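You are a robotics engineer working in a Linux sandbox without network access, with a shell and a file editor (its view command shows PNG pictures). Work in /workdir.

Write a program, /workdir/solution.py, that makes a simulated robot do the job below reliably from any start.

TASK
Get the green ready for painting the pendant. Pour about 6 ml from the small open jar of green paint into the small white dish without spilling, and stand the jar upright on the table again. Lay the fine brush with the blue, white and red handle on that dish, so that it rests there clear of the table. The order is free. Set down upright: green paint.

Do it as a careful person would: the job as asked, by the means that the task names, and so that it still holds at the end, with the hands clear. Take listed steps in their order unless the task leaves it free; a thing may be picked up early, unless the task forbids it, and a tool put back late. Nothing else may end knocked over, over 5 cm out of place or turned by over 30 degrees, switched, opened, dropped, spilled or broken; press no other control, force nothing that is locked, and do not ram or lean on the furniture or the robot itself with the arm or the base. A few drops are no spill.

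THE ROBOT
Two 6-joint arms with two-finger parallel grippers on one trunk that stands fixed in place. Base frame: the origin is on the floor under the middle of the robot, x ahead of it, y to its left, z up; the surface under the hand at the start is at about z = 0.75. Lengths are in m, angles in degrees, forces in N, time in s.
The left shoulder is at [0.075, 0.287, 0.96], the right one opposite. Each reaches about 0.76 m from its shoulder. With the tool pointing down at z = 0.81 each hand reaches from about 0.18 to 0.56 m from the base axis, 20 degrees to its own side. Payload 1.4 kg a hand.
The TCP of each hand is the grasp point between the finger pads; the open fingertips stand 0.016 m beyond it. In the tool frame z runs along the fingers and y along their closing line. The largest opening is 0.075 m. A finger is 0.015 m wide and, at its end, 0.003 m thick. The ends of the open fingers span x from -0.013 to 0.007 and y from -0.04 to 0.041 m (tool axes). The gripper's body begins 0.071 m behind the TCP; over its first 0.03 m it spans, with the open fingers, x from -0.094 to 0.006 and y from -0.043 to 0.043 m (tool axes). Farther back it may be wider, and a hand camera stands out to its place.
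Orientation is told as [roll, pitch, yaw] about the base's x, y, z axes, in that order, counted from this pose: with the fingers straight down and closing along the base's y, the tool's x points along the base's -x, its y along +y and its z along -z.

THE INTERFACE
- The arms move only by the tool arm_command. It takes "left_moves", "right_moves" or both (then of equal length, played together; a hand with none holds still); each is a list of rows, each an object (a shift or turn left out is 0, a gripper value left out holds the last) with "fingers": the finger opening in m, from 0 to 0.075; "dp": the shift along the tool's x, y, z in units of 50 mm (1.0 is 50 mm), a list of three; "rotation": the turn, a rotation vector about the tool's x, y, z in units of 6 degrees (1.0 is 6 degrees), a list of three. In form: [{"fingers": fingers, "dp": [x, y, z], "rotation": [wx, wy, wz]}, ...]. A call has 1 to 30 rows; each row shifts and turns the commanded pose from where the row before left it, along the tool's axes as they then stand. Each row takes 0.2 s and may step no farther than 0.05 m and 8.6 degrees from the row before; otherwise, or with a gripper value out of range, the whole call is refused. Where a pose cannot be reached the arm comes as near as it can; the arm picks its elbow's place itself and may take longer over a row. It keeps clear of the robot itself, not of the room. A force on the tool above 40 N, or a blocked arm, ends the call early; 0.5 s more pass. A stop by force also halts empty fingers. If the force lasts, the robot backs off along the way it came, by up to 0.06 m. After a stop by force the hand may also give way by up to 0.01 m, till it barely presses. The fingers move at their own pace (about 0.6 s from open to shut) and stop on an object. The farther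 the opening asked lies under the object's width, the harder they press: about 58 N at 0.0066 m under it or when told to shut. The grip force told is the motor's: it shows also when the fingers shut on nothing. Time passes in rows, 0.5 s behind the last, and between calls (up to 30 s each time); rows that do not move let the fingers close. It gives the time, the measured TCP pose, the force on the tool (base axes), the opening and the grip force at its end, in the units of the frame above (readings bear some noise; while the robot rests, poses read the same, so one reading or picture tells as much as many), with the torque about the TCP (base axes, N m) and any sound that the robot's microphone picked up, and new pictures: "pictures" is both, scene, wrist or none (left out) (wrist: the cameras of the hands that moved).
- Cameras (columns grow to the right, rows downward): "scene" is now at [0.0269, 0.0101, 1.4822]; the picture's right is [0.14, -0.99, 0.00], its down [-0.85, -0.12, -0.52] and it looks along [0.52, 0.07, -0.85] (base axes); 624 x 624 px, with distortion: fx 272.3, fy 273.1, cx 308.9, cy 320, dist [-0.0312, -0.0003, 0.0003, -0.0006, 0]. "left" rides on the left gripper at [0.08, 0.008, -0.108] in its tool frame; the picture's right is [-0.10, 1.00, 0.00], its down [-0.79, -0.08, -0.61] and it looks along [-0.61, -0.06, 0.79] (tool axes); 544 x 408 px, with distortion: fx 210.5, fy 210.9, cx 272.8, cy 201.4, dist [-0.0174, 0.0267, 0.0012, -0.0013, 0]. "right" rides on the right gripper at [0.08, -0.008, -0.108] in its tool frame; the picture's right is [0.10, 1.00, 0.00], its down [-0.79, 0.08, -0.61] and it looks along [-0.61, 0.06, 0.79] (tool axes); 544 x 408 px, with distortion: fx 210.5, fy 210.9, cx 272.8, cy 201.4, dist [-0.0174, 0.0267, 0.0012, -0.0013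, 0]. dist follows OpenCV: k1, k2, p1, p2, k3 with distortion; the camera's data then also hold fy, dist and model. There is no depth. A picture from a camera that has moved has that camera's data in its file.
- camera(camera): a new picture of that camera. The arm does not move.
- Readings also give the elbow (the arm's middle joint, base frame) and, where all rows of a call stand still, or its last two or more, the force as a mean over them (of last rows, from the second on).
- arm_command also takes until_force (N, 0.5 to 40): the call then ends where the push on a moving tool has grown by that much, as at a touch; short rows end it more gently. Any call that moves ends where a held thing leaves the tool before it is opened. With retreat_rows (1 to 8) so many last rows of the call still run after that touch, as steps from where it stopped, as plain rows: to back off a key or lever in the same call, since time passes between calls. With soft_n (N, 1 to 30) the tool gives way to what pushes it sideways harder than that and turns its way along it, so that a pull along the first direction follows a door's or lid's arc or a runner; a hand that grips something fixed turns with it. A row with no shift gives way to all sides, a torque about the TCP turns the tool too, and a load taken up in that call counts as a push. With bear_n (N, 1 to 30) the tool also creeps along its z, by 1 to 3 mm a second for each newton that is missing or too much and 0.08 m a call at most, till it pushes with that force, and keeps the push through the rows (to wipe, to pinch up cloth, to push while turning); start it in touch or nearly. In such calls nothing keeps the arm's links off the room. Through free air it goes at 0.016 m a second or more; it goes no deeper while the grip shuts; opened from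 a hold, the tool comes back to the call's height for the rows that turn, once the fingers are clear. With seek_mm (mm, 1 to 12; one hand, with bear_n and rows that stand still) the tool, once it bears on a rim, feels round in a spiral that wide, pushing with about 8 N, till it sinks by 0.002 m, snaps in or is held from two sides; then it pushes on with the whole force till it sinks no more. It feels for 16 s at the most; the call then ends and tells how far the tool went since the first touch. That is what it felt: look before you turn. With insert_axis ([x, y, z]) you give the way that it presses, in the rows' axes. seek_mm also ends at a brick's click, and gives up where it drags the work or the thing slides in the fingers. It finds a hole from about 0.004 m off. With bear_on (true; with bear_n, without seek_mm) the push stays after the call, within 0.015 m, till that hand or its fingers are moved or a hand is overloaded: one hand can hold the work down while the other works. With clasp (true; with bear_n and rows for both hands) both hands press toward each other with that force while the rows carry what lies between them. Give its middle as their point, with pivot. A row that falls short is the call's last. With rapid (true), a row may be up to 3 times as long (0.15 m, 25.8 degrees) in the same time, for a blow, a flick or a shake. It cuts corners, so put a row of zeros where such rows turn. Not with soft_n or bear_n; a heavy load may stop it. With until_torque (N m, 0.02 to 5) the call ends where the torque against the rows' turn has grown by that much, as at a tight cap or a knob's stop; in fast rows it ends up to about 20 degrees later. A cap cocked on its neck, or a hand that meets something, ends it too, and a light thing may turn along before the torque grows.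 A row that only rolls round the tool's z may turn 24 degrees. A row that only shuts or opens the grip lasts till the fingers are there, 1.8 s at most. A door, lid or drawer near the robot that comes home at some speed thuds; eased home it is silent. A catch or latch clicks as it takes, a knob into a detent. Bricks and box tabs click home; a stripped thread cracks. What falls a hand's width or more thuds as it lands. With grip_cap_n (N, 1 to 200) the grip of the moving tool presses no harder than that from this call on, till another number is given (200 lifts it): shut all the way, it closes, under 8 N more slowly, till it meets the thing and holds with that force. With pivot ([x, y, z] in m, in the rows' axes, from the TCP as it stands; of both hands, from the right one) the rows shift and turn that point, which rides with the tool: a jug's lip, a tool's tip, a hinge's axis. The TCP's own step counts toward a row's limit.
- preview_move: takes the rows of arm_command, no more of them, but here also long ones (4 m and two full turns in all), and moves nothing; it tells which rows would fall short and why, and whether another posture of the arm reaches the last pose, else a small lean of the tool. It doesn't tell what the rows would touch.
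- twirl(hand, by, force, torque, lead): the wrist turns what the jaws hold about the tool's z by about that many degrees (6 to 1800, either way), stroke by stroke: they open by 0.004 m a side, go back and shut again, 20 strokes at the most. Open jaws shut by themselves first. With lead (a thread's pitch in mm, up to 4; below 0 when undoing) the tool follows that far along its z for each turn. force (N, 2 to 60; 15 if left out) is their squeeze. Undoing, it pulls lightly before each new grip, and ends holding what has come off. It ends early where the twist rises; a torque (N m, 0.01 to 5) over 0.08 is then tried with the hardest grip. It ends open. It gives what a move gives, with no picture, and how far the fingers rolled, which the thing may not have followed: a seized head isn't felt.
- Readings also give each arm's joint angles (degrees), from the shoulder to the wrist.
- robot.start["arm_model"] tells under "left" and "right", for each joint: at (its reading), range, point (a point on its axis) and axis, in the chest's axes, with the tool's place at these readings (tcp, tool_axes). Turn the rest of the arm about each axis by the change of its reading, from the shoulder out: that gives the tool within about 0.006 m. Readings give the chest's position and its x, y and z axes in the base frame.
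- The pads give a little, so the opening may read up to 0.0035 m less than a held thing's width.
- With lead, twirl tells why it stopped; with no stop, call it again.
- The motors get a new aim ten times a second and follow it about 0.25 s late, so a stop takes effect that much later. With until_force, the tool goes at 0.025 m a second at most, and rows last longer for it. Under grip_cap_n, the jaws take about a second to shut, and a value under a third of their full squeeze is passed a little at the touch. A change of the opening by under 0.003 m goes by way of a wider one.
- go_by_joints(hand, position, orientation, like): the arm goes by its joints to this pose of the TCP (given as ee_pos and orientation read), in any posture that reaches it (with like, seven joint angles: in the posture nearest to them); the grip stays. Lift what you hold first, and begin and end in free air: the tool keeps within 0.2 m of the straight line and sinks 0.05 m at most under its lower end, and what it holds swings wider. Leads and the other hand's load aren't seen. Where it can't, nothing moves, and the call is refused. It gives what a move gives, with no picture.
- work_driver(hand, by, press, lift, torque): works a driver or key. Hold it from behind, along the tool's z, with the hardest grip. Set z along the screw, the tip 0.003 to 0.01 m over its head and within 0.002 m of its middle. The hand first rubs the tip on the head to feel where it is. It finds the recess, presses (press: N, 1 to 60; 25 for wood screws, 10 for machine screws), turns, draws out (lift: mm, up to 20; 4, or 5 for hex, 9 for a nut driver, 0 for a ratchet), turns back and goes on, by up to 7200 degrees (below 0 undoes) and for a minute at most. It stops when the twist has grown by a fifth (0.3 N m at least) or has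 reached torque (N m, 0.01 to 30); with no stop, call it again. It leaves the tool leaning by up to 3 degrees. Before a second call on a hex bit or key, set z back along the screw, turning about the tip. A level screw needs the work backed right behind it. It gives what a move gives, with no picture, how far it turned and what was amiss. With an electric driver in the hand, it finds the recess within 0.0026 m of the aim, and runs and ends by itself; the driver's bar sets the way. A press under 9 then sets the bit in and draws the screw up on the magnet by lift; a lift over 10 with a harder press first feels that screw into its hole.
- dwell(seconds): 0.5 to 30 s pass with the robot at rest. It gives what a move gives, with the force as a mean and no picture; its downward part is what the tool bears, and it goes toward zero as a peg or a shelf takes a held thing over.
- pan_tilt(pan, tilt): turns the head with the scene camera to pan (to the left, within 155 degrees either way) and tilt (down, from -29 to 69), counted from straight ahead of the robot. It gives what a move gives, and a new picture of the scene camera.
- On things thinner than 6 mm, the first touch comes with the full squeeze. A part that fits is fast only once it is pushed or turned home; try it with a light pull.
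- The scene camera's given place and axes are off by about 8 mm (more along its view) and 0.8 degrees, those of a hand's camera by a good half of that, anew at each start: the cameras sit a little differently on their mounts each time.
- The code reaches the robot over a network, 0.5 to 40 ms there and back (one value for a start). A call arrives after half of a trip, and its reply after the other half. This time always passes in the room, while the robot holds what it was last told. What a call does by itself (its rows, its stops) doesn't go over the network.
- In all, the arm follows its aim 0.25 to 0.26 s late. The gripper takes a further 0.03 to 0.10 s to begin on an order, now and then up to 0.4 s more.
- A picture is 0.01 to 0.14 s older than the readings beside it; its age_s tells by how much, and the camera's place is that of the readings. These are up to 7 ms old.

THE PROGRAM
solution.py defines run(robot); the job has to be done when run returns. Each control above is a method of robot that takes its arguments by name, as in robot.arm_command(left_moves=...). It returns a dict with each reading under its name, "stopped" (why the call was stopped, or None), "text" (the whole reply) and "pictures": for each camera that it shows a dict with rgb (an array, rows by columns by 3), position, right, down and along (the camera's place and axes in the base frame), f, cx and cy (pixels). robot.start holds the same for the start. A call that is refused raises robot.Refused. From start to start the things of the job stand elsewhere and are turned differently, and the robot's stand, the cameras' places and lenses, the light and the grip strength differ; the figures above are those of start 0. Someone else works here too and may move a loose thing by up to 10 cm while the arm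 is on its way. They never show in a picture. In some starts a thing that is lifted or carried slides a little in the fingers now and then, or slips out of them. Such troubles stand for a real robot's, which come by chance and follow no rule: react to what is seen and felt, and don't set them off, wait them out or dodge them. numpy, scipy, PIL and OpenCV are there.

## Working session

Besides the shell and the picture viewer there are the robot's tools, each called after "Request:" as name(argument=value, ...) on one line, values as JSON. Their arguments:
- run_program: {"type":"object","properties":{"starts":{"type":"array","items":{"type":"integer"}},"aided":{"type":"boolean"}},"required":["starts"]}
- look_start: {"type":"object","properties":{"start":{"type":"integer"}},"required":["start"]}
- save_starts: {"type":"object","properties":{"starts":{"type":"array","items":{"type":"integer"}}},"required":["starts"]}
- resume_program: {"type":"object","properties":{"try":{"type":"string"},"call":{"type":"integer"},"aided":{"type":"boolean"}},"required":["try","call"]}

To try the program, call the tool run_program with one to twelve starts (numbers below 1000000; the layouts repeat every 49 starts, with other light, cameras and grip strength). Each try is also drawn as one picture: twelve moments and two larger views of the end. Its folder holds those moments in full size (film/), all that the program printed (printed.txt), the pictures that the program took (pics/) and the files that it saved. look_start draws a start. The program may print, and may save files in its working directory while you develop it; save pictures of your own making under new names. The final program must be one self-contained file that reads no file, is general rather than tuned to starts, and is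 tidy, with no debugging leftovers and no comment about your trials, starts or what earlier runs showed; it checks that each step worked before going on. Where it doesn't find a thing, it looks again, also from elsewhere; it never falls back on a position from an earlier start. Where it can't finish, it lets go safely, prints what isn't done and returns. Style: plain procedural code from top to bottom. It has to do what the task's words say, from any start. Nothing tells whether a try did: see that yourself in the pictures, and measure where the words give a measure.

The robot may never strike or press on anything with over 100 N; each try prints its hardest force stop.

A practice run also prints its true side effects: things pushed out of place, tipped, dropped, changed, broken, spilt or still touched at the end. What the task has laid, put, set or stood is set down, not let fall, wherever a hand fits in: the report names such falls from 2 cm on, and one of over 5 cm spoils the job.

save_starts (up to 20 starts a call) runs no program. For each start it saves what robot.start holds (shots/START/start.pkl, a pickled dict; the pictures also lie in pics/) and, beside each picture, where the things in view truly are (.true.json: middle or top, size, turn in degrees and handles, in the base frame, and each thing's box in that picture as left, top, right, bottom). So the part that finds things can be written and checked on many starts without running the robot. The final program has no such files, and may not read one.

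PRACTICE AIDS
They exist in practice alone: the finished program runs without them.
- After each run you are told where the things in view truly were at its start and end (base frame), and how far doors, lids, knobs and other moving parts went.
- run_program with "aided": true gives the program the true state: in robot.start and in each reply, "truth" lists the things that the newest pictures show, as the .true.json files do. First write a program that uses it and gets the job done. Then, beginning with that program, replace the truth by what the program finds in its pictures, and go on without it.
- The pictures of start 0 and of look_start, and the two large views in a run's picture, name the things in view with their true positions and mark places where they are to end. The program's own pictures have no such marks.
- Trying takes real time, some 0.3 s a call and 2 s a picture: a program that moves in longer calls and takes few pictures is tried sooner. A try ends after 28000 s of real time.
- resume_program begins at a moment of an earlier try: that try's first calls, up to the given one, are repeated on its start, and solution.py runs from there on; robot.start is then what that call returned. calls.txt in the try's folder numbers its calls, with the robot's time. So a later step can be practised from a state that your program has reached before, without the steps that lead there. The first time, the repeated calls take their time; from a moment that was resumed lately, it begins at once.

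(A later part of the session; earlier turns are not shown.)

View /workdir/pics/m.png

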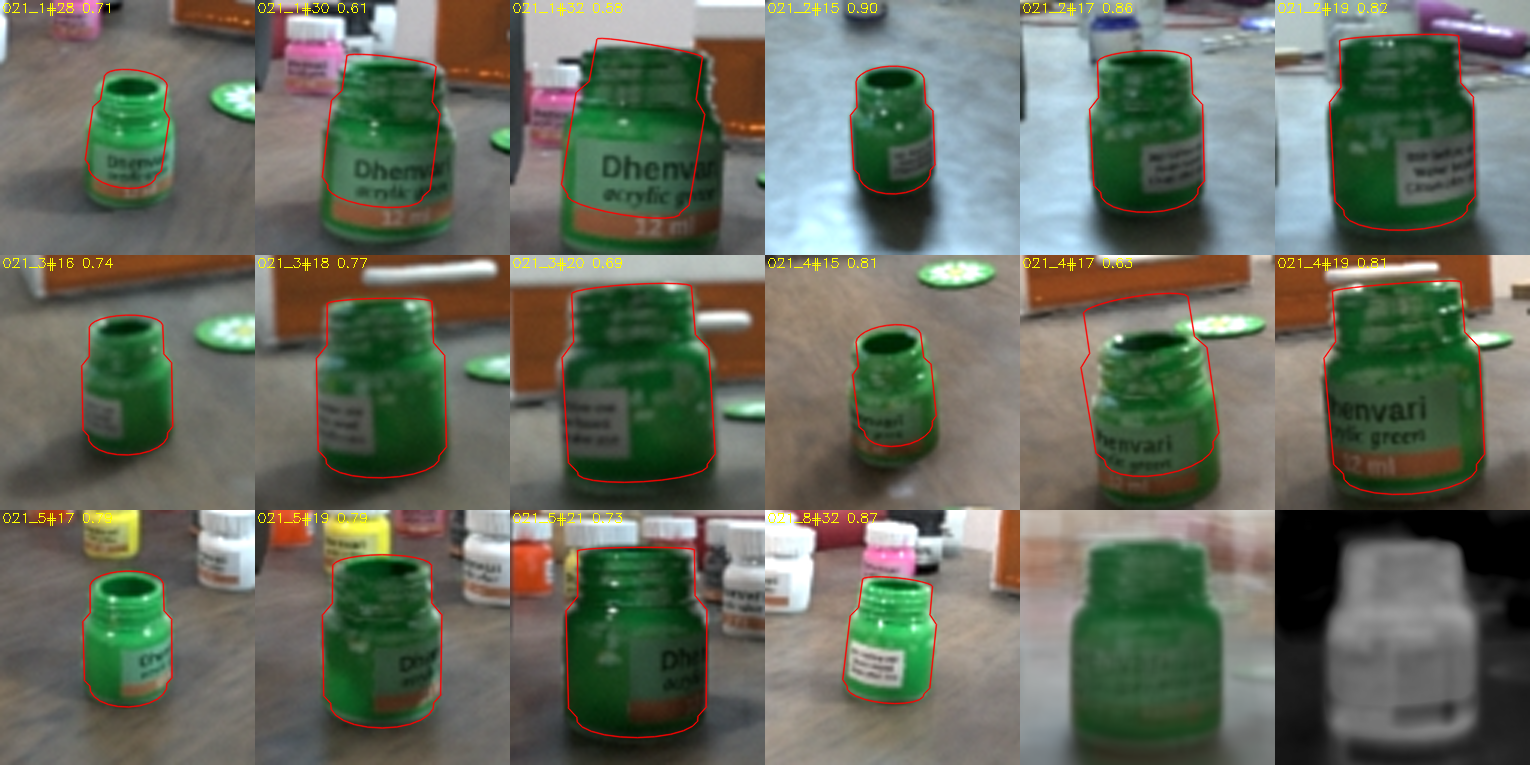

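```bash
cd /workdir && wc -l src/*.py && cat src/a_head.py src/b_geom.py src/c_scene.py
```

```text
   46 src/a_head.py
   88 src/b_geom.py
   95 src/c_scene.py
  114 src/d_fit.py
  160 src/e_move.py
  259 src/f_jar.py
  108 src/g_brush.py
   43 src/h_run.py
  913 total
"""Pour about 6 ml of green paint into the dish, stand the jar up again, lay the fine brush on the dish.

The head camera finds the things roughly; the hands' cameras then guide every grip and release.
Lengths are in m, angles in degrees. A pose is [x, y, z, yaw, lean, roll]: the fingers lean from
straight down toward the yaw, and the roll tips them sideways.
"""
from types import SimpleNamespace

import cv2
import numpy as np
from scipy import ndimage
from scipy.optimize import minimize
from scipy.spatial.transform import Rotation

UP = np.array([0.0, 0.0, 1.0])
TRIES = 7

# The things of the job.
TABLE_Z = 0.75
WORK_MIDDLE, WORK_HALF = np.array([0.47, 0.0, TABLE_Z]), (0.4, 0.5)
DISH_RADIUS = 0.0435
RIM_Z = TABLE_Z + 0.026
JAR_HEIGHT = 0.037
JAR_Z = TABLE_Z + JAR_HEIGHT / 2
JAR_LIP = np.array([0.012, 0.0, JAR_HEIGHT / 2])
JAR_PROFILE = ((0.0015, 0.013), (0.0035, 0.0147), (0.0245, 0.0147), (0.0275, 0.0122), (0.037, 0.012))  # height, radius
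BRUSH_RADIUS = 0.0025
BRUSH_Z = TABLE_Z + BRUSH_RADIUS
BRUSH_BANDS = ((-0.092, -0.040), (-0.032, 0.025), (0.034, 0.066))  # red, white, blue; from the middle

# The paint is thick: how much leaves the jar depends on how far it is tilted, not on for how long.
POUR_TILT = 108.0

# The hands; points are in tool axes.
SIDE = {"left": 1, "right": -1}
TOOL_DOWN = np.diag([-1.0, 1.0, -1.0])
FINGER_TIP = np.array([0.0, 0.0, 0.016])
FINGER_CORNER = np.array([0.0065, 0.0, 0.016])
BODY_CORNER = np.array([-0.094, 0.0, -0.071])
CAMERA = np.array([0.08, 0.0, -0.108])
CAMERA_RADIUS = 0.022
WRIST = np.array([-0.044, 0.0, -0.166])
FINGER_OUTLINE = ((-0.032, 0.0007, -0.02), (-0.0075, 0.0007, 0.016), (0.0065, 0.0007, 0.016),
                  (0.0065, 0.0028, 0.016), (0.0065, 0.0075, -0.011), (0.0065, 0.0196, -0.04))  # y from the pad
TRAVEL_Z = TABLE_Z + 0.11
TOUCH_STEP = 0.003


# ---------------------------------------------------------------- geometry

def unit(vector):
    return np.asarray(vector, float) / np.linalg.norm(vector)


def heading(yaw):
    return np.array([np.cos(np.radians(yaw)), np.sin(np.radians(yaw)), 0.0])


def yaw_of(vector):
    return float(np.degrees(np.arctan2(vector[1], vector[0])))


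def wrap(angle):
    return (angle + 180.0) % 360.0 - 180.0


def gap(a, b):
    """Distance between points as seen from above."""
    return np.hypot(a[..., 0] - b[..., 0], a[..., 1] - b[..., 1])


def at_height(point, z):
    return np.array([point[0], point[1], z, *point[3:]])


def axes_of(pose):
    return Rotation.from_euler("xyz", [pose[5], -pose[4], pose[3]], degrees=True).as_matrix() @ TOOL_DOWN


def from_tool(pose, point):
    return pose[:3] + axes_of(pose) @ point


def to_tool(pose, point):
    return axes_of(pose).T @ (point - pose[:3])


def moved(pose, shift):
    return pose + np.array([*shift, 0, 0, 0])


def backed(pose, distance):
    return moved(pose, -distance * axes_of(pose)[:, 2])


def pose_with(point, place, yaw, lean=0.0, roll=0.0):
    """The pose that has a point of the tool at a place."""
    pose = np.array([*place, yaw, lean, roll])
    return moved(pose, -axes_of(pose) @ point)


def project(picture, points):
    """Pixels (column, row) of points."""
    axes = np.array([picture["right"], picture["down"], picture["along"]])
    local = (np.asarray(points, float) - picture["position"]) @ axes.T
    depth = np.maximum(local[..., 2], 1e-3)
    x, y = np.clip(local[..., 0] / depth, -2, 2), np.clip(local[..., 1] / depth, -2, 2)
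    k1, k2, p1, p2, k3 = picture.get("dist", np.zeros(5))
    r2 = x * x + y * y
    radial = 1 + r2 * (k1 + r2 * (k2 + r2 * k3))
    u = x * radial + 2 * p1 * x * y + p2 * (r2 + 2 * x * x)
    v = y * radial + 2 * p2 * x * y + p1 * (r2 + 2 * y * y)
    return np.stack([picture["f"] * u + picture["cx"], picture.get("fy", picture["f"]) * v + picture["cy"]], -1)


def sample(image, pixels):
    """Image values at a two-dimensional array of pixels."""
    return cv2.remap(image, pixels.astype(np.float32), None, cv2.INTER_LINEAR, borderMode=cv2.BORDER_REPLICATE)


def level_grid(middle, half, cell):
    """Points of a level plane: rows run along x, columns along y."""
    x, y = np.meshgrid(np.arange(-half[0], half[0], cell), np.arange(-half[1], half[1], cell), indexing="ij")
    return np.stack([x, y, 0 * x], -1) + middle


def top_view(picture, grid):
    return sample(picture["rgb"].astype(np.float32), project(picture, grid))


def shifted(image, offset):
    """The image read at an offset of (rows, columns)."""
    matrix = np.float32([[1, 0, -offset[1]], [0, 1, -offset[0]]])
    return cv2.warpAffine(image, matrix, image.shape[1::-1], borderMode=cv2.BORDER_REPLICATE)


# ---------------------------------------------------------------- finding things

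def greenness(rgb):
    rgb = rgb.astype(np.float32)
    return (rgb[..., 1] - np.maximum(rgb[..., 0], rgb[..., 2])) / (rgb[..., 1] + 20)


def search_dish(picture, middle, half, least=0.5, cell=0.002):
    """Middle of the rim of a pale disc of the dish's size, or None."""
    grid = level_grid(at_height(middle, RIM_Z), half, cell)
    pale = np.log(cv2.GaussianBlur(top_view(picture, grid).min(-1), (0, 0), 0.7) + 15)
    steps = []
    for yaw in range(0, 360, 15):
        way = heading(yaw) / cell
        steps.append(shifted(pale, way * (DISH_RADIUS - 0.004)) - shifted(pale, way * (DISH_RADIUS + 0.005)))
    score = np.sort(np.minimum(steps, 0.8), axis=0)[3:18].mean(0)
    best = np.unravel_index(score.argmax(), score.shape)
    DEBUG["dish"] = score, grid
    LOG("search_dish", score[best], grid[best])
    return grid[best] if score[best] > least else None


def search_jar(picture, middle, half):
    """Middle of the green patch that is most like the standing jar, or None."""
    green = greenness(picture["rgb"])
    pale = picture["rgb"].min(-1).astype(np.float32)
    count, _, stats, centres = cv2.connectedComponentsWithStats((green > 0.15).astype(np.uint8))
    grid = level_grid(at_height(middle, JAR_Z + 0.003), half, 0.003).reshape(-1, 3)
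    pixels = project(picture, grid)
    ring = np.array([heading(yaw) for yaw in range(0, 360, 20)])
    shape = np.concatenate([ring * radius + UP * (z - JAR_HEIGHT / 2) for z, radius in JAR_PROFILE])
    found = []
    for label in range(1, count):
        if stats[label, cv2.CC_STAT_AREA] < 15:
            continue
        distances = np.linalg.norm(pixels - centres[label], axis=1)
        if distances.min() > 3:
            continue
        place = at_height(grid[distances.argmin()], JAR_Z)
        inside = np.zeros(green.shape, np.uint8)
        outline = cv2.convexHull(np.round(project(picture, place + shape) * 16).astype(np.int32))
        cv2.fillConvexPoly(inside, outline, 1, shift=4)
        away = cv2.distanceTransform(1 - inside, cv2.DIST_L2, 3) / np.sqrt(inside.sum())
        around = (away > 0.1) & (away < 0.5)
        inside = inside > 0
        filled = np.clip(green[inside] / 0.3, 0, 1).mean() - 3 * np.mean(green[around] > 0.15)
        whiteness = np.log((np.percentile(pale[inside], 70) + 15) / (np.median(pale[around]) + 15))
        found.append((filled - max(whiteness, -0.2), place))
    DEBUG["jar"] = found
    score, place = max(found, key=lambda entry: entry[0], default=(0, None))
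    LOG("search_jar", score, place)
    return place if score > 0.55 else None


def search_brush(picture, middle, half, cell=0.002, yaws=range(0, 180, 3)):
    """(middle, yaw toward the bristles) of a thin line that is red, then white, then blue; or None."""
    grid = level_grid(middle, half, cell)
    r, g, b = np.moveaxis(np.log(top_view(picture, grid) + 20), -1, 0)
    colours = np.stack([r - g, (r + g + b) / 3, b - r], -1)
    best = (0.0, None, None)
    size = int(np.hypot(*grid.shape[:2]))
    for yaw in yaws:
        cos, sin = heading(yaw)[:2]
        matrix = np.array([[sin, cos, 0], [cos, -sin, 0]])
        matrix[:, 2] = np.array(half[::-1]) / cell - matrix[:, :2].sum(1) * size / 2
        turned = cv2.warpAffine(colours, matrix, (size, size), flags=cv2.INTER_LINEAR | cv2.WARP_INVERSE_MAP)
        aside = round(0.008 / cell)
        ridge = turned - np.maximum(np.roll(turned, aside, 0), np.roll(turned, -aside, 0))
        ridge = np.clip(ridge / np.float32([0.35, 0.3, 0.35]), -0.3, 1)
        for sense in (1, -1):
            parts = []
            for channel, (first, last) in enumerate(BRUSH_BANDS):
                mean = cv2.blur(ridge[..., channel], (round((last - first) / cell) | 1, 1))
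                parts.append(np.maximum(np.roll(mean, -sense * round((first + last) / 2 / cell), 1), 0))
            score = parts[0] * (0.3 + 0.7 * parts[1]) * (0.05 + 0.95 * parts[2])
            row, column = np.unravel_index(score.argmax(), score.shape)
            if score[row, column] > best[0]:
                offset = (column - size / 2) * heading(yaw) + (row - size / 2) * heading(yaw + 90)
                best = (score[row, column], middle + offset * cell, yaw + 90 - 90 * sense)
    DEBUG["brush"] = best
    LOG("search_brush", *best)
    return best[1:] if best[0] > 0.08 else None


def free_room(picture, grid, jar):
    """For each point of the table, the distance to the nearest thing other than the jar."""
    cell = gap(grid[0, 0], grid[0, 1])
    view = top_view(picture, grid).astype(np.uint8)
    bare = cv2.medianBlur(view, round(0.16 / cell) | 1)
    free = np.abs(np.log((view + 20.0) / (bare + 20.0))).max(-1) < 0.35
    sight = jar - picture["position"]
    free |= gap(grid, jar + sight * (TABLE_Z - jar[2]) / sight[2]) < 0.04
    return ndimage.distance_transform_edt(free) * cell
```

```bash
cd /workdir && cat src/d_fit.py src/e_move.py
```

```text
# ---------------------------------------------------------------- measuring with a hand's camera

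def along_outline(corners, count):
    """Evenly spaced pixels on a polyline, and the normals on its left."""
    sides = np.diff(corners, axis=0)
    lengths = np.maximum(np.linalg.norm(sides, axis=1), 1e-9)
    ends = np.cumsum(lengths)
    at = (np.arange(count) + 0.5) / count * ends[-1]
    side = np.searchsorted(ends, at)
    way = sides[side] / lengths[side, None]
    return corners[side + 1] - way * (ends[side] - at)[:, None], way[:, ::-1] * [1, -1]


def edge_steps(image, pixels, normals, reach):
    """How much higher the image is just inside an outline than just outside it."""
    inside, outside = sample(image, np.array([pixels - reach * normals, pixels + reach * normals]))
    return inside - outside


def fit(score, guess, spread, reaches):
    """The parameters near a guess that make score(parameters, reach) greatest, from coarse to fine."""
    for reach in reaches:
        simplex = guess + np.vstack([np.zeros(len(guess)), np.diag(spread) * reach])
        result = minimize(lambda values: -score(values, reach), guess, method="Nelder-Mead",
                          options={"initial_simplex": simplex, "xatol": 5e-5, "fatol": 1e-3})
        guess = result.x
    return guess, -result.fun


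def across_view(picture, half, step):
    """Shifts on a grid at right angles to the camera's view."""
    steps = np.arange(-half, half + step / 2, step)
    return [a * picture["right"] + b * picture["down"] for a in steps for b in steps]


def fit_fingers(picture, opening):
    """How far the camera sits from its told place, from the fingers' outline; all in tool axes."""
    dark = -np.log(cv2.GaussianBlur(picture["rgb"].astype(np.float32).mean(-1), (0, 0), 0.7) + 15)

    def score(shift, reach):
        steps = []
        for side in (1, -1):
            corners = (np.array(FINGER_OUTLINE) + [0, opening / 2, 0]) * [1, side, 1]
            pixels, normals = along_outline(project(picture, corners - shift), 90)
            steps.append(edge_steps(dark, pixels, side * normals, reach))
        return np.tanh(np.array(steps) / 0.8).mean()

    guess = max(across_view(picture, 0.012, 0.002), key=lambda shift: score(shift, 3))
    return fit(score, guess, np.full(3, 0.001), (3, 1.5, 0.8))


def jar_outline(picture, middle, axis):
    """The outline of the jar's green: up one side, over the mouth, down the other side and round the foot."""
    foot = middle - axis * JAR_HEIGHT / 2
    side = unit(np.cross(foot - picture["position"], axis))
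    camera_height = (picture["position"] - foot) @ axis
    points = []
    for sense in (1, -1):
        points += [(-sense * radius, 0, z) for z, radius in JAR_PROFILE[::sense]]
        z, radius = JAR_PROFILE[::sense][-1]
        points += [sense * radius * heading(180 - angle * np.sign(camera_height - z)) + z * UP for angle in range(15, 181, 15)]
    return project(picture, foot + np.array(points) @ [side, np.cross(axis, side), axis])


def fit_jar(picture, guess, axis, search):
    """Middle of the jar from its outline, and how well that fits (0 to 1)."""
    red, green, blue = np.moveaxis(cv2.GaussianBlur(picture["rgb"].astype(np.float32), (0, 0), 0.6), -1, 0)
    green = green - np.maximum(red, blue)
    sight = unit(guess - picture["position"])
    frame = np.array([picture["right"], np.cross(sight, picture["right"]), sight])
    shifts = np.array(across_view(picture, search, 0.003))
    green /= max(np.percentile(sample(green, project(picture, [guess + shifts])), 97), 20)

    def score(values, reach):
        outline = jar_outline(picture, guess + values[:3] @ frame, unit(axis + values[3] * frame[0]))
        pixels, normals = along_outline(outline, 120)
        outside = sample(green, np.array([pixels + (reach + extra) * normals for extra in (2, 4, 6)]))
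        return np.tanh(2 * edge_steps(green, pixels, normals, reach)).mean() - np.clip(outside.max(0), 0, 1).mean() / 2

    starts = [np.array([*frame @ shift, 0]) for shift in shifts]
    start = max(starts, key=lambda values: score(values, 4))
    fits = [fit(score, start + [0, 0, depth, 0], np.array([0.0007, 0.0007, 0.003, 0.01]), (4, 2, 1)) for depth in (-0.025, 0)]
    values = max(fits, key=lambda entry: entry[1])[0]
    DEBUG["axis"] = unit(axis + values[3] * frame[0])
    return guess + values[:3] @ frame, score(values, 2.5)


def rim_outline(picture, middle, slope):
    angles = np.linspace(0, -2 * np.pi, 73)
    ring = np.stack([np.cos(angles), np.sin(angles)], -1) * DISH_RADIUS
    return project(picture, middle + np.column_stack([ring, ring @ slope]))


def fit_dish(picture, guess):
    """Middle of the dish's rim from its outline, and how well that fits (0 to 1)."""
    pale = np.log(cv2.GaussianBlur(picture["rgb"].astype(np.float32).min(-1), (0, 0), 0.7) + 60)

    def score(values, reach):
        outline = rim_outline(picture, guess + values[:3], values[3:])
        return np.tanh(edge_steps(pale, *along_outline(outline, 144), reach) / 0.5).mean() - values[3:] @ values[3:]

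    values, quality = fit(score, np.zeros(5), np.array([0.001, 0.001, 0.002, 0.01, 0.01]), (5, 2.5, 1, 1))
    DEBUG["slope"] = values[3:]
    return guess + values[:3], score(values, 2.5)


def paint_area(picture, dish):
    """Area (mm2) of the green pool in the dish."""
    floor = dish - UP * (RIM_Z - TABLE_Z - 0.006)
    grid = level_grid(floor, (DISH_RADIUS, DISH_RADIUS), 0.0005)
    green = (greenness(top_view(picture, grid)) > 0.25) & (gap(grid, floor) < DISH_RADIUS - 0.003)
    return ndimage.binary_opening(green, iterations=3).sum() * 0.25


# ---------------------------------------------------------------- moving

class Setback(Exception):
    """A step did not work; the scene has to be looked at afresh."""


def measured(job, hand):
    roll, pitch, yaw = job.reading[hand + "_orientation"]
    return np.array([*job.reading[hand + "_ee_pos"], yaw, -pitch, roll])


def shoulder(job, hand):
    return np.array(job.robot.start["arm_model"][hand]["point"][0]) + job.robot.start["chest position"]


def outward(job, hand, point):
    """Yaw from a shoulder toward a point."""
    return yaw_of(point[:3] - shoulder(job, hand))


def swing(job, hand, goal, spacing=0.15):
    """Poses that lead to a goal round the shoulder, so that they stay within reach."""
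    centre = shoulder(job, hand)
    ends = []
    for pose in (job.command[hand], goal):
        out = outward(job, hand, pose)
        ends.append([out, gap(pose, centre), pose[2], wrap(pose[3] - out), pose[4], pose[5]])
    count = int(np.max(np.abs(np.subtract(*ends)) / [100, 1, 1, 200, 200, 200]) / spacing) + 1
    return [np.array([*at_height(centre + heading(out) * radius, z), out + twist, lean, roll])
            for out, radius, z, twist, lean, roll in np.linspace(*ends, count + 1)[1:]]


def rows_through(job, hand, poses, stride, turn):
    """Rows that lead the commanded pose through poses, by at most a stride and a turn each."""
    rows = []
    for pose, goal in zip([job.command[hand], *poses], poses):
        shift = to_tool(pose, goal[:3])
        rotation = Rotation.from_matrix(axes_of(pose).T @ axes_of(goal)).as_rotvec()
        count = int(max(np.linalg.norm(shift) / stride, np.degrees(np.linalg.norm(rotation)) / turn)) + 1
        for index in range(count):
            step = Rotation.from_rotvec(-rotation * index / count).apply(shift) / count
            rows.append({"dp": (step / 0.05).tolist(), "rotation": (np.degrees(rotation) / count / 6).tolist()})
    return rows


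def in_reach(job, hand, poses, spare=0.01):
    """Whether an arm can go through poses, with some length to spare."""
    poses = [moved(pose, spare * heading(outward(job, hand, pose))) for pose in poses]
    rows = rows_through(job, hand, swing(job, hand, poses[0]) + poses[1:], 1.0, 180)
    return "every row is in reach" in job.robot.preview_move(**{hand + "_moves": rows})["text"]


def move(job, hand, poses, stride=0.01, turn=5.0):
    """Lead a tool through poses; tell whether it got there."""
    rows = rows_through(job, hand, poses, stride, turn)
    for first in range(0, len(rows), 30):
        job.reading = job.robot.arm_command(**{hand + "_moves": rows[first:first + 30]})
        if job.reading["stopped"] or "out of reach" in job.reading["text"]:
            job.command[hand] = measured(job, hand)
            return False
    job.command[hand] = poses[-1]
    return True


def swing_to(job, hand, pose, stride=0.03):
    for _ in range(2):
        if move(job, hand, swing(job, hand, pose), stride, 7):
            return
    raise Setback(f"the {hand} arm did not get where it was sent")


def nudge(job, hand, shift):
    return move(job, hand, [moved(job.command[hand], shift)])


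def set_fingers(job, hand, opening):
    job.reading = job.robot.arm_command(**{hand + "_moves": [{"fingers": opening}] * 3})
    return job.reading[hand + "_width"]


def lower_to_touch(job, hand):
    """Lower a tool in small steps till it stops following, and ease off a step."""
    heights = [measured(job, hand)[2]]
    for _ in range(22):
        if not nudge(job, hand, -TOUCH_STEP * UP) and job.reading["stopped"]:
            return
        heights.append(measured(job, hand)[2])
        push = job.reading[hand + "_ft_force"][2]
        steps = 2 if push > 5 else 3 if push > 2.5 else 5
        if len(heights) > steps and heights[-1 - steps] - heights[-1] < 0.6 * TOUCH_STEP:
            nudge(job, hand, TOUCH_STEP * UP)
            return
    raise Setback(f"the {hand} hand met nothing on its way down")


def hand_picture(job, hand):
    job.reading = job.robot.arm_command(**{hand + "_moves": [{"dp": [0, 0, 0]}]}, pictures="wrist")
    picture = dict(job.reading["pictures"][hand])
    picture["position"] = picture["position"] + axes_of(measured(job, hand)) @ job.camera_shift[hand]
    return picture


def park(job, hand):
    """Raise a hand and swing it aside, out of the head camera's view of the work."""
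    rest = np.array([0.34, 0.44 * SIDE[hand], TABLE_Z + 0.27, 0, 50, 0])
    pose = job.command[hand]
    if np.linalg.norm(pose[:3] - rest[:3]) > 0.005:
        if pose[2] < TRAVEL_Z:
            move(job, hand, [at_height(backed(pose, 0.04), TRAVEL_Z)], 0.02)
        swing_to(job, hand, rest, 0.04)


def calibrate_camera(job, hand):
    """Find where a hand's camera sits on its mount, from the open fingers in its picture."""
    pose = measured(job, hand)
    picture = hand_picture(job, hand)
    picture["position"] = to_tool(pose, picture["position"])
    for key in ("right", "down", "along"):
        picture[key] = axes_of(pose).T @ picture[key]
    shift, quality = fit_fingers(picture, job.reading[hand + "_width"])
    LOG("camera", hand, shift, quality)
    if quality > 0.3 and np.linalg.norm(shift) < 0.02:
        job.camera_shift[hand] = shift


# ---------------------------------------------------------------- looking over the table

def views(job):
    """Pictures of the table, first from the head and then from the hands."""
    for pan, tilt in ((0, 60), (20, 50), (-20, 69)):
        job.reading = job.robot.pan_tilt(pan=pan, tilt=tilt)
        yield job.reading["pictures"]["scene"]
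    for hand, side in SIDE.items():
        swing_to(job, hand, np.array([0.42, 0.08 * side, TABLE_Z + 0.25, 0, 20, 0]))
        picture = hand_picture(job, hand)
        park(job, hand)
        yield picture


def survey(job, *needed):
    """Clear the view and find the dish, the jar, the brush and the free parts of the table."""
    for hand in SIDE:
        park(job, hand)
    searches = {"dish": search_dish, "jar": search_jar, "brush": search_brush}
    job.seen = dict.fromkeys(searches)
    for picture in views(job):
        for name, search in searches.items():
            if job.seen[name] is None:
                job.seen[name] = search(picture, WORK_MIDDLE, WORK_HALF)
                if name == "jar" and job.seen[name] is not None:
                    job.room = free_room(picture, job.grid, job.seen[name])
        if all(job.seen[name] is not None for name in needed):
            return
    raise Setback("cannot find the " + " or the ".join(name for name in needed if job.seen[name] is None))


def room_at(job, point):
    return job.room.flat[gap(job.grid, point).argmin()]
```

```bash
cd /workdir && cat src/f_jar.py
```

```text
# ---------------------------------------------------------------- taking the jar and standing it up

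def jar_grip(jar, yaw, lean):
    """The pose that holds the jar as low down as the camera under the hand allows."""
    foot = jar - UP * JAR_HEIGHT / 2
    depth = np.interp(lean, [52, 58], [0.006, 0.002])
    pose = pose_with(FINGER_CORNER, foot + 0.005 * UP + depth * heading(yaw), yaw, lean)
    return moved(pose, UP * max(0, foot[2] + CAMERA_RADIUS + 0.005 - from_tool(pose, CAMERA)[2]))


def crowding(job, pose):
    """How badly the fingers and the camera crowd other things at a pose near the table."""
    tips = [from_tool(pose, FINGER_TIP + [0, side * 0.033, 0]) for side in (1, -1)]
    cost = sum(max(0, 0.02 - room_at(job, tip)) for tip in tips) * 60
    for distance in (0, 0.03):
        camera = from_tool(backed(pose, distance), CAMERA)
        if camera[2] - CAMERA_RADIUS < RIM_Z + 0.012:
            cost += max(0, 0.03 - room_at(job, camera)) * 10
            cost += max(0, DISH_RADIUS + 0.055 - gap(camera, job.seen["dish"])) * 300
    return cost


def choose_grip(job, hand, jar, leans, spare):
    """(yaw, lean) of the least crowded grip on the jar that is in reach, or None."""
    out = outward(job, hand, jar)
    grips = [(out + twist, lean) for lean in leans if in_reach(job, hand, [jar_grip(jar, out, lean)], spare)
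             for twist in (0, 15, -15, 30, -30, 45, -45)]
    costs = [crowding(job, jar_grip(jar, yaw, lean)) + abs(yaw - out) / 100 + abs(lean - 43) / 30 for yaw, lean in grips]
    for cost, grip in sorted(zip(costs, grips)):
        if cost < 6 and in_reach(job, hand, [jar_grip(jar, *grip)], spare):
            LOG("grip", hand, grip[0] - out, grip[1], cost)
            return grip
    return None


def look_at_jar(job, hand, guess, search):
    jar, quality = fit_jar(hand_picture(job, hand), guess, UP, search)
    LOG("fit_jar", jar, quality, "truth", TRUTH("green paint jar"))
    if quality < 0.55 or abs(jar[2] - JAR_Z) > 0.03:
        raise Setback("the jar is not standing where it was expected")
    return jar


def look_at_held_jar(job):
    """Check that the jar is still in the fingers, and measure where it sits in them."""
    held = job.held
    picture = hand_picture(job, held.hand)
    pose = measured(job, held.hand)
    if job.reading[held.hand + "_width"] < 0.017:
        job.held = None
        raise Setback("the jar has left the fingers")
    jar, quality = fit_jar(picture, from_tool(pose, held.middle), axes_of(pose) @ held.axis, 0.018)
    if quality > 0.5:
        shift, sight = to_tool(pose, jar) - held.middle, unit(held.middle - CAMERA)
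        held.slid += shift - sight * (shift @ sight)
        held.middle += shift
    LOG("held jar", to_tool(pose, jar), quality, np.linalg.norm(held.slid), "truth", TRUTH("green paint jar"))
    return picture


def carrying_pose(job, pose):
    """The pose at the least height at which the held jar and the camera pass over what lies there."""
    jar, camera = from_tool(pose, job.held.middle), from_tool(pose, CAMERA)
    near_dish = (DISH_RADIUS + 0.06, DISH_RADIUS + 0.11)
    jar_z = JAR_Z + max(np.interp(room_at(job, jar), [0.025, 0.045], [0.028, 0.018]),
                        np.interp(gap(jar, job.seen["dish"]), near_dish, [0.044, 0]))
    camera_z = TABLE_Z + CAMERA_RADIUS + np.interp(gap(camera, job.seen["dish"]), near_dish, [0.044, 0.025])
    return moved(pose, UP * max(jar_z - jar[2], camera_z - camera[2]))


def carry_jar(job, goal):
    """Carry the upright jar low, so that a slip does little harm; look at it and pause after each short leg."""
    hand = job.held.hand
    path = [job.command[hand], *swing(job, hand, goal, 0.02)]
    for first in range(0, len(path) - 1, 3):
        sag = np.clip(job.command[hand][2] - measured(job, hand)[2], 0, 0.02)
        move(job, hand, [moved(carrying_pose(job, pose), sag * UP) for pose in path[first:first + 4]], 0.015)
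        yield look_at_held_jar(job)


def take_jar(job, hand, yaw, lean):
    """Close in on the jar, looking at it after each move, then grip and lift it."""
    jar = job.seen["jar"]
    set_fingers(job, hand, 0.065)
    swing_to(job, hand, at_height(backed(jar_grip(jar, yaw, lean), 0.11), TRAVEL_Z - 0.01))
    jar = look_at_jar(job, hand, jar, 0.036)
    move(job, hand, [backed(jar_grip(jar, yaw, lean), 0.04)])
    jar = look_at_jar(job, hand, jar, 0.015)
    for _ in range(4):
        nudge(job, hand, (jar_grip(jar, yaw, lean) - measured(job, hand))[:3])
        jar = look_at_jar(job, hand, jar, 0.009)
        miss = np.linalg.norm((jar_grip(jar, yaw, lean) - measured(job, hand))[:3])
        LOG("miss", (jar_grip(jar, yaw, lean) - measured(job, hand))[:3])
        if miss < 0.003:
            break
    if miss > 0.008:
        raise Setback("the fingers did not get round the jar")
    width = set_fingers(job, hand, 0.0)
    if not 0.018 < width < 0.034:
        raise Setback("the fingers did not close on the jar")
    pose = measured(job, hand)
    job.held = SimpleNamespace(name="jar", hand=hand, lean=pose[4], axis=axes_of(pose).T @ UP,
                               middle=to_tool(pose, jar) * [1, 0, 1], slid=np.zeros(3))
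    LOG("GRIP", width, job.reading[hand + "_grasp_force"], job.held.middle, pose[4])
    move(job, hand, [moved(pose, 0.03 * UP - 0.008 * heading(yaw))])
    look_at_held_jar(job)
    job.held.slid = np.zeros(3)


def standing_pose(job, hands):
    """The pose that stands the held jar on the nearest free spot in easy reach of some hands."""
    held, grid, seen = job.held, job.grid, job.seen
    cost = gap(grid, job.command[held.hand]) + 0.3 * gap(grid, seen["jar"]) + 10 * np.maximum(0, 0.05 - job.room)
    cost += 5 * np.maximum(0, 0.14 - gap(grid, seen["dish"]))
    cost += 10 * np.maximum(0, min(seen["jar"][0], seen["dish"][0]) - grid[..., 0])
    for hand in hands:
        cost += 5 * np.maximum(0, np.abs(gap(grid, shoulder(job, hand)) - 0.48) - 0.13)
    for _ in range(40):
        spot = at_height(grid.reshape(-1, 3)[cost.argmin()], JAR_Z)
        for twist in (0, 20, -20, 40, -40):
            pose = pose_with(held.middle, spot, outward(job, held.hand, spot) + twist, held.lean)
            if crowding(job, pose) < 1 and in_reach(job, held.hand, [pose]):
                LOG("stand at", spot, twist, cost.min(), room_at(job, spot))
                return pose
        cost[gap(grid, spot) < 0.025] = np.inf
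    return pose_with(held.middle, seen["jar"], outward(job, held.hand, seen["jar"]), held.lean)


def stand_jar(job, hands):
    """Set the held jar down, let go, draw back and see that it stands."""
    held, hand = job.held, job.held.hand
    pose = standing_pose(job, hands)
    for _ in carry_jar(job, pose):
        pass
    move(job, hand, [pose_with(held.middle, at_height(from_tool(pose, held.middle), JAR_Z + 0.012), *pose[3:])])
    lower_to_touch(job, hand)
    jar = from_tool(measured(job, hand), held.middle)
    LOG("STAND", jar)
    set_fingers(job, hand, 0.06)
    job.held = None
    move(job, hand, [backed(job.command[hand], 0.06)])
    look_at_jar(job, hand, jar, 0.015)


# ---------------------------------------------------------------- pouring

def pouring_pose(job, held, dish, way, tilt):
    """The pose that holds the jar tilted forward, its lip over the dish once paint can run.

    The jar tips across the arm's plane, where the wrist has the range for it. A way is the roll of
    the wrist and how far short of a distant dish the jar stays at first.
    """
    wrist_roll, short = way
    centre, out, lean = shoulder(job, held.hand), outward(job, held.hand, dish), held.lean - tilt
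    radius = max(gap(dish, centre) - np.interp(tilt, [50, 72], [short, 0]), np.interp(tilt, [0, 45], [0.39, 0.2]))
    place = at_height(centre + radius * heading(out), dish[2] + np.interp(tilt, [0, 45, 70], [0.065, 0.06, 0.035]))
    lip = held.middle + axes_of([0, 0, 0, 0, held.lean, 0]).T @ JAR_LIP
    wrist_ahead = from_tool(pose_with(lip, np.zeros(3), 0, lean), WRIST)[0]
    twist = yaw_of(heading(wrist_roll * min(tilt / 45, 1)) * [np.cos(np.radians(lean)), 1, 0])
    twist += np.degrees(np.arcsin(np.clip(wrist_ahead * heading(twist)[1] / radius, -1, 1)))
    pose = pose_with(lip, place, out + twist, lean)
    return moved(pose, UP * max(0, dish[2] + 0.005 - from_tool(pose, BODY_CORNER)[2]))


def watching_pose(job, held, dish, way):
    """A pose from which the hand's camera sees the dish past the jar."""
    pose = pouring_pose(job, held, dish, way, 45)
    return moved(pose, 0.02 * UP + 0.05 * heading(pose[3]))


def choose_way(job, held, dish):
    """A way of pouring that is in reach, the hand toward the table's near edge if it can be; or None."""
    for wrist_roll, short in ((100, 0), (110, 0.025), (113, 0.055), (85, 0)):
        for sense in (-SIDE[held.hand], SIDE[held.hand]):
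            way = (sense * wrist_roll, short)
            path = [pouring_pose(job, held, dish, way, 0), watching_pose(job, held, dish, way)]
            path += [pouring_pose(job, held, dish, way, tilt) for tilt in np.linspace(45, POUR_TILT + 6, 8)]
            if in_reach(job, held.hand, path) and in_reach(job, held.hand, path, -0.015):
                LOG("way", held.hand, way)
                return way
    return None


def look_at_dish(picture, guess):
    rough = search_dish(picture, guess, (0.14, 0.14), 0.15)
    dish, quality = fit_dish(picture, guess if rough is None else rough)
    LOG("fit_dish", dish, quality, np.degrees(DEBUG["slope"]), "truth", TRUTH("mixing dish"))
    if quality < 0.5 or abs(dish[2] - RIM_Z) > 0.03:
        raise Setback("the dish is not where it was expected")
    return dish


def tilt_jar(job, dish, way, goal, turn):
    held = job.held
    tilts = np.linspace(held.lean - job.command[held.hand][4], goal, 7)[1:]
    return move(job, held.hand, [pouring_pose(job, held, dish, way, tilt) for tilt in tilts], 0.012, turn)


def pour(job):
    """Carry the held jar over the dish, pour, and see how much has come out."""
    held, hand, dish = job.held, job.held.hand, job.seen["dish"]
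    for _ in carry_jar(job, pouring_pose(job, held, dish, (0, 0), 0)):
        if np.linalg.norm(held.slid) > 0.005:
            raise Setback("the jar has slid in the fingers")
    for _ in range(3):
        way = choose_way(job, held, dish)
        if way is None:
            raise Setback(f"the {hand} arm cannot pour where the dish stands")
        swing_to(job, hand, watching_pose(job, held, dish, way), 0.02)
        dish, expected = look_at_dish(look_at_held_jar(job), dish), dish
        if gap(dish, expected) < 0.04:
            break
    job.seen["dish"] = dish
    job.poured = True
    tilt_jar(job, dish, way, 70, 5)
    tilt_jar(job, dish, way, POUR_TILT, 2.2)
    job.reading = job.robot.dwell(seconds=5)
    LOG("POUR", held.lean, held.lean - measured(job, hand)[4], hand_picture(job, hand) and TRUTH("green paint jar"), TRUTH("mixing dish"))
    tilt_jar(job, dish, way, 45, 5.5)
    job.reading = job.robot.dwell(seconds=3)
    move(job, hand, [watching_pose(job, held, dish, way)])
    picture = look_at_held_jar(job)
    area = paint_area(picture, look_at_dish(picture, dish))
    LOG("AREA", area)
    swing_to(job, hand, pouring_pose(job, held, dish, way, 0), 0.02)


def do_paint(job):
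    survey(job, "jar", "dish")
    if job.poured:
        return
    jar, dish = job.seen["jar"], job.seen["dish"]
    pourers = []
    for hand in sorted(SIDE, key=lambda hand: gap(dish, shoulder(job, hand))):
        held = SimpleNamespace(hand=hand, lean=45, middle=to_tool(jar_grip(jar, 0, 45), jar))
        if choose_way(job, held, dish):
            pourers.append(hand)
            grip = choose_grip(job, hand, jar, (35, 43, 48, 52), 0.008)
            if grip:
                break
    else:
        if not pourers:
            raise Setback("no arm can pour where the dish stands")
        hand = min(SIDE, key=lambda hand: gap(jar, shoulder(job, hand)))
        grip = choose_grip(job, hand, jar, (35, 43, 48, 52, 55), 0.008) or choose_grip(job, hand, jar, (55, 58, 61), 0)
        if grip is None:
            raise Setback("no arm reaches the jar")
        take_jar(job, hand, *grip)
        stand_jar(job, (hand, pourers[0]))
        survey(job, "jar", "dish")
        hand = pourers[0]
        grip = choose_grip(job, hand, job.seen["jar"], (35, 43, 48, 52), 0.008)
        if grip is None:
            raise Setback("the pouring arm does not reach the jar")
    take_jar(job, hand, *grip)
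    pour(job)
    stand_jar(job, (hand,))
```

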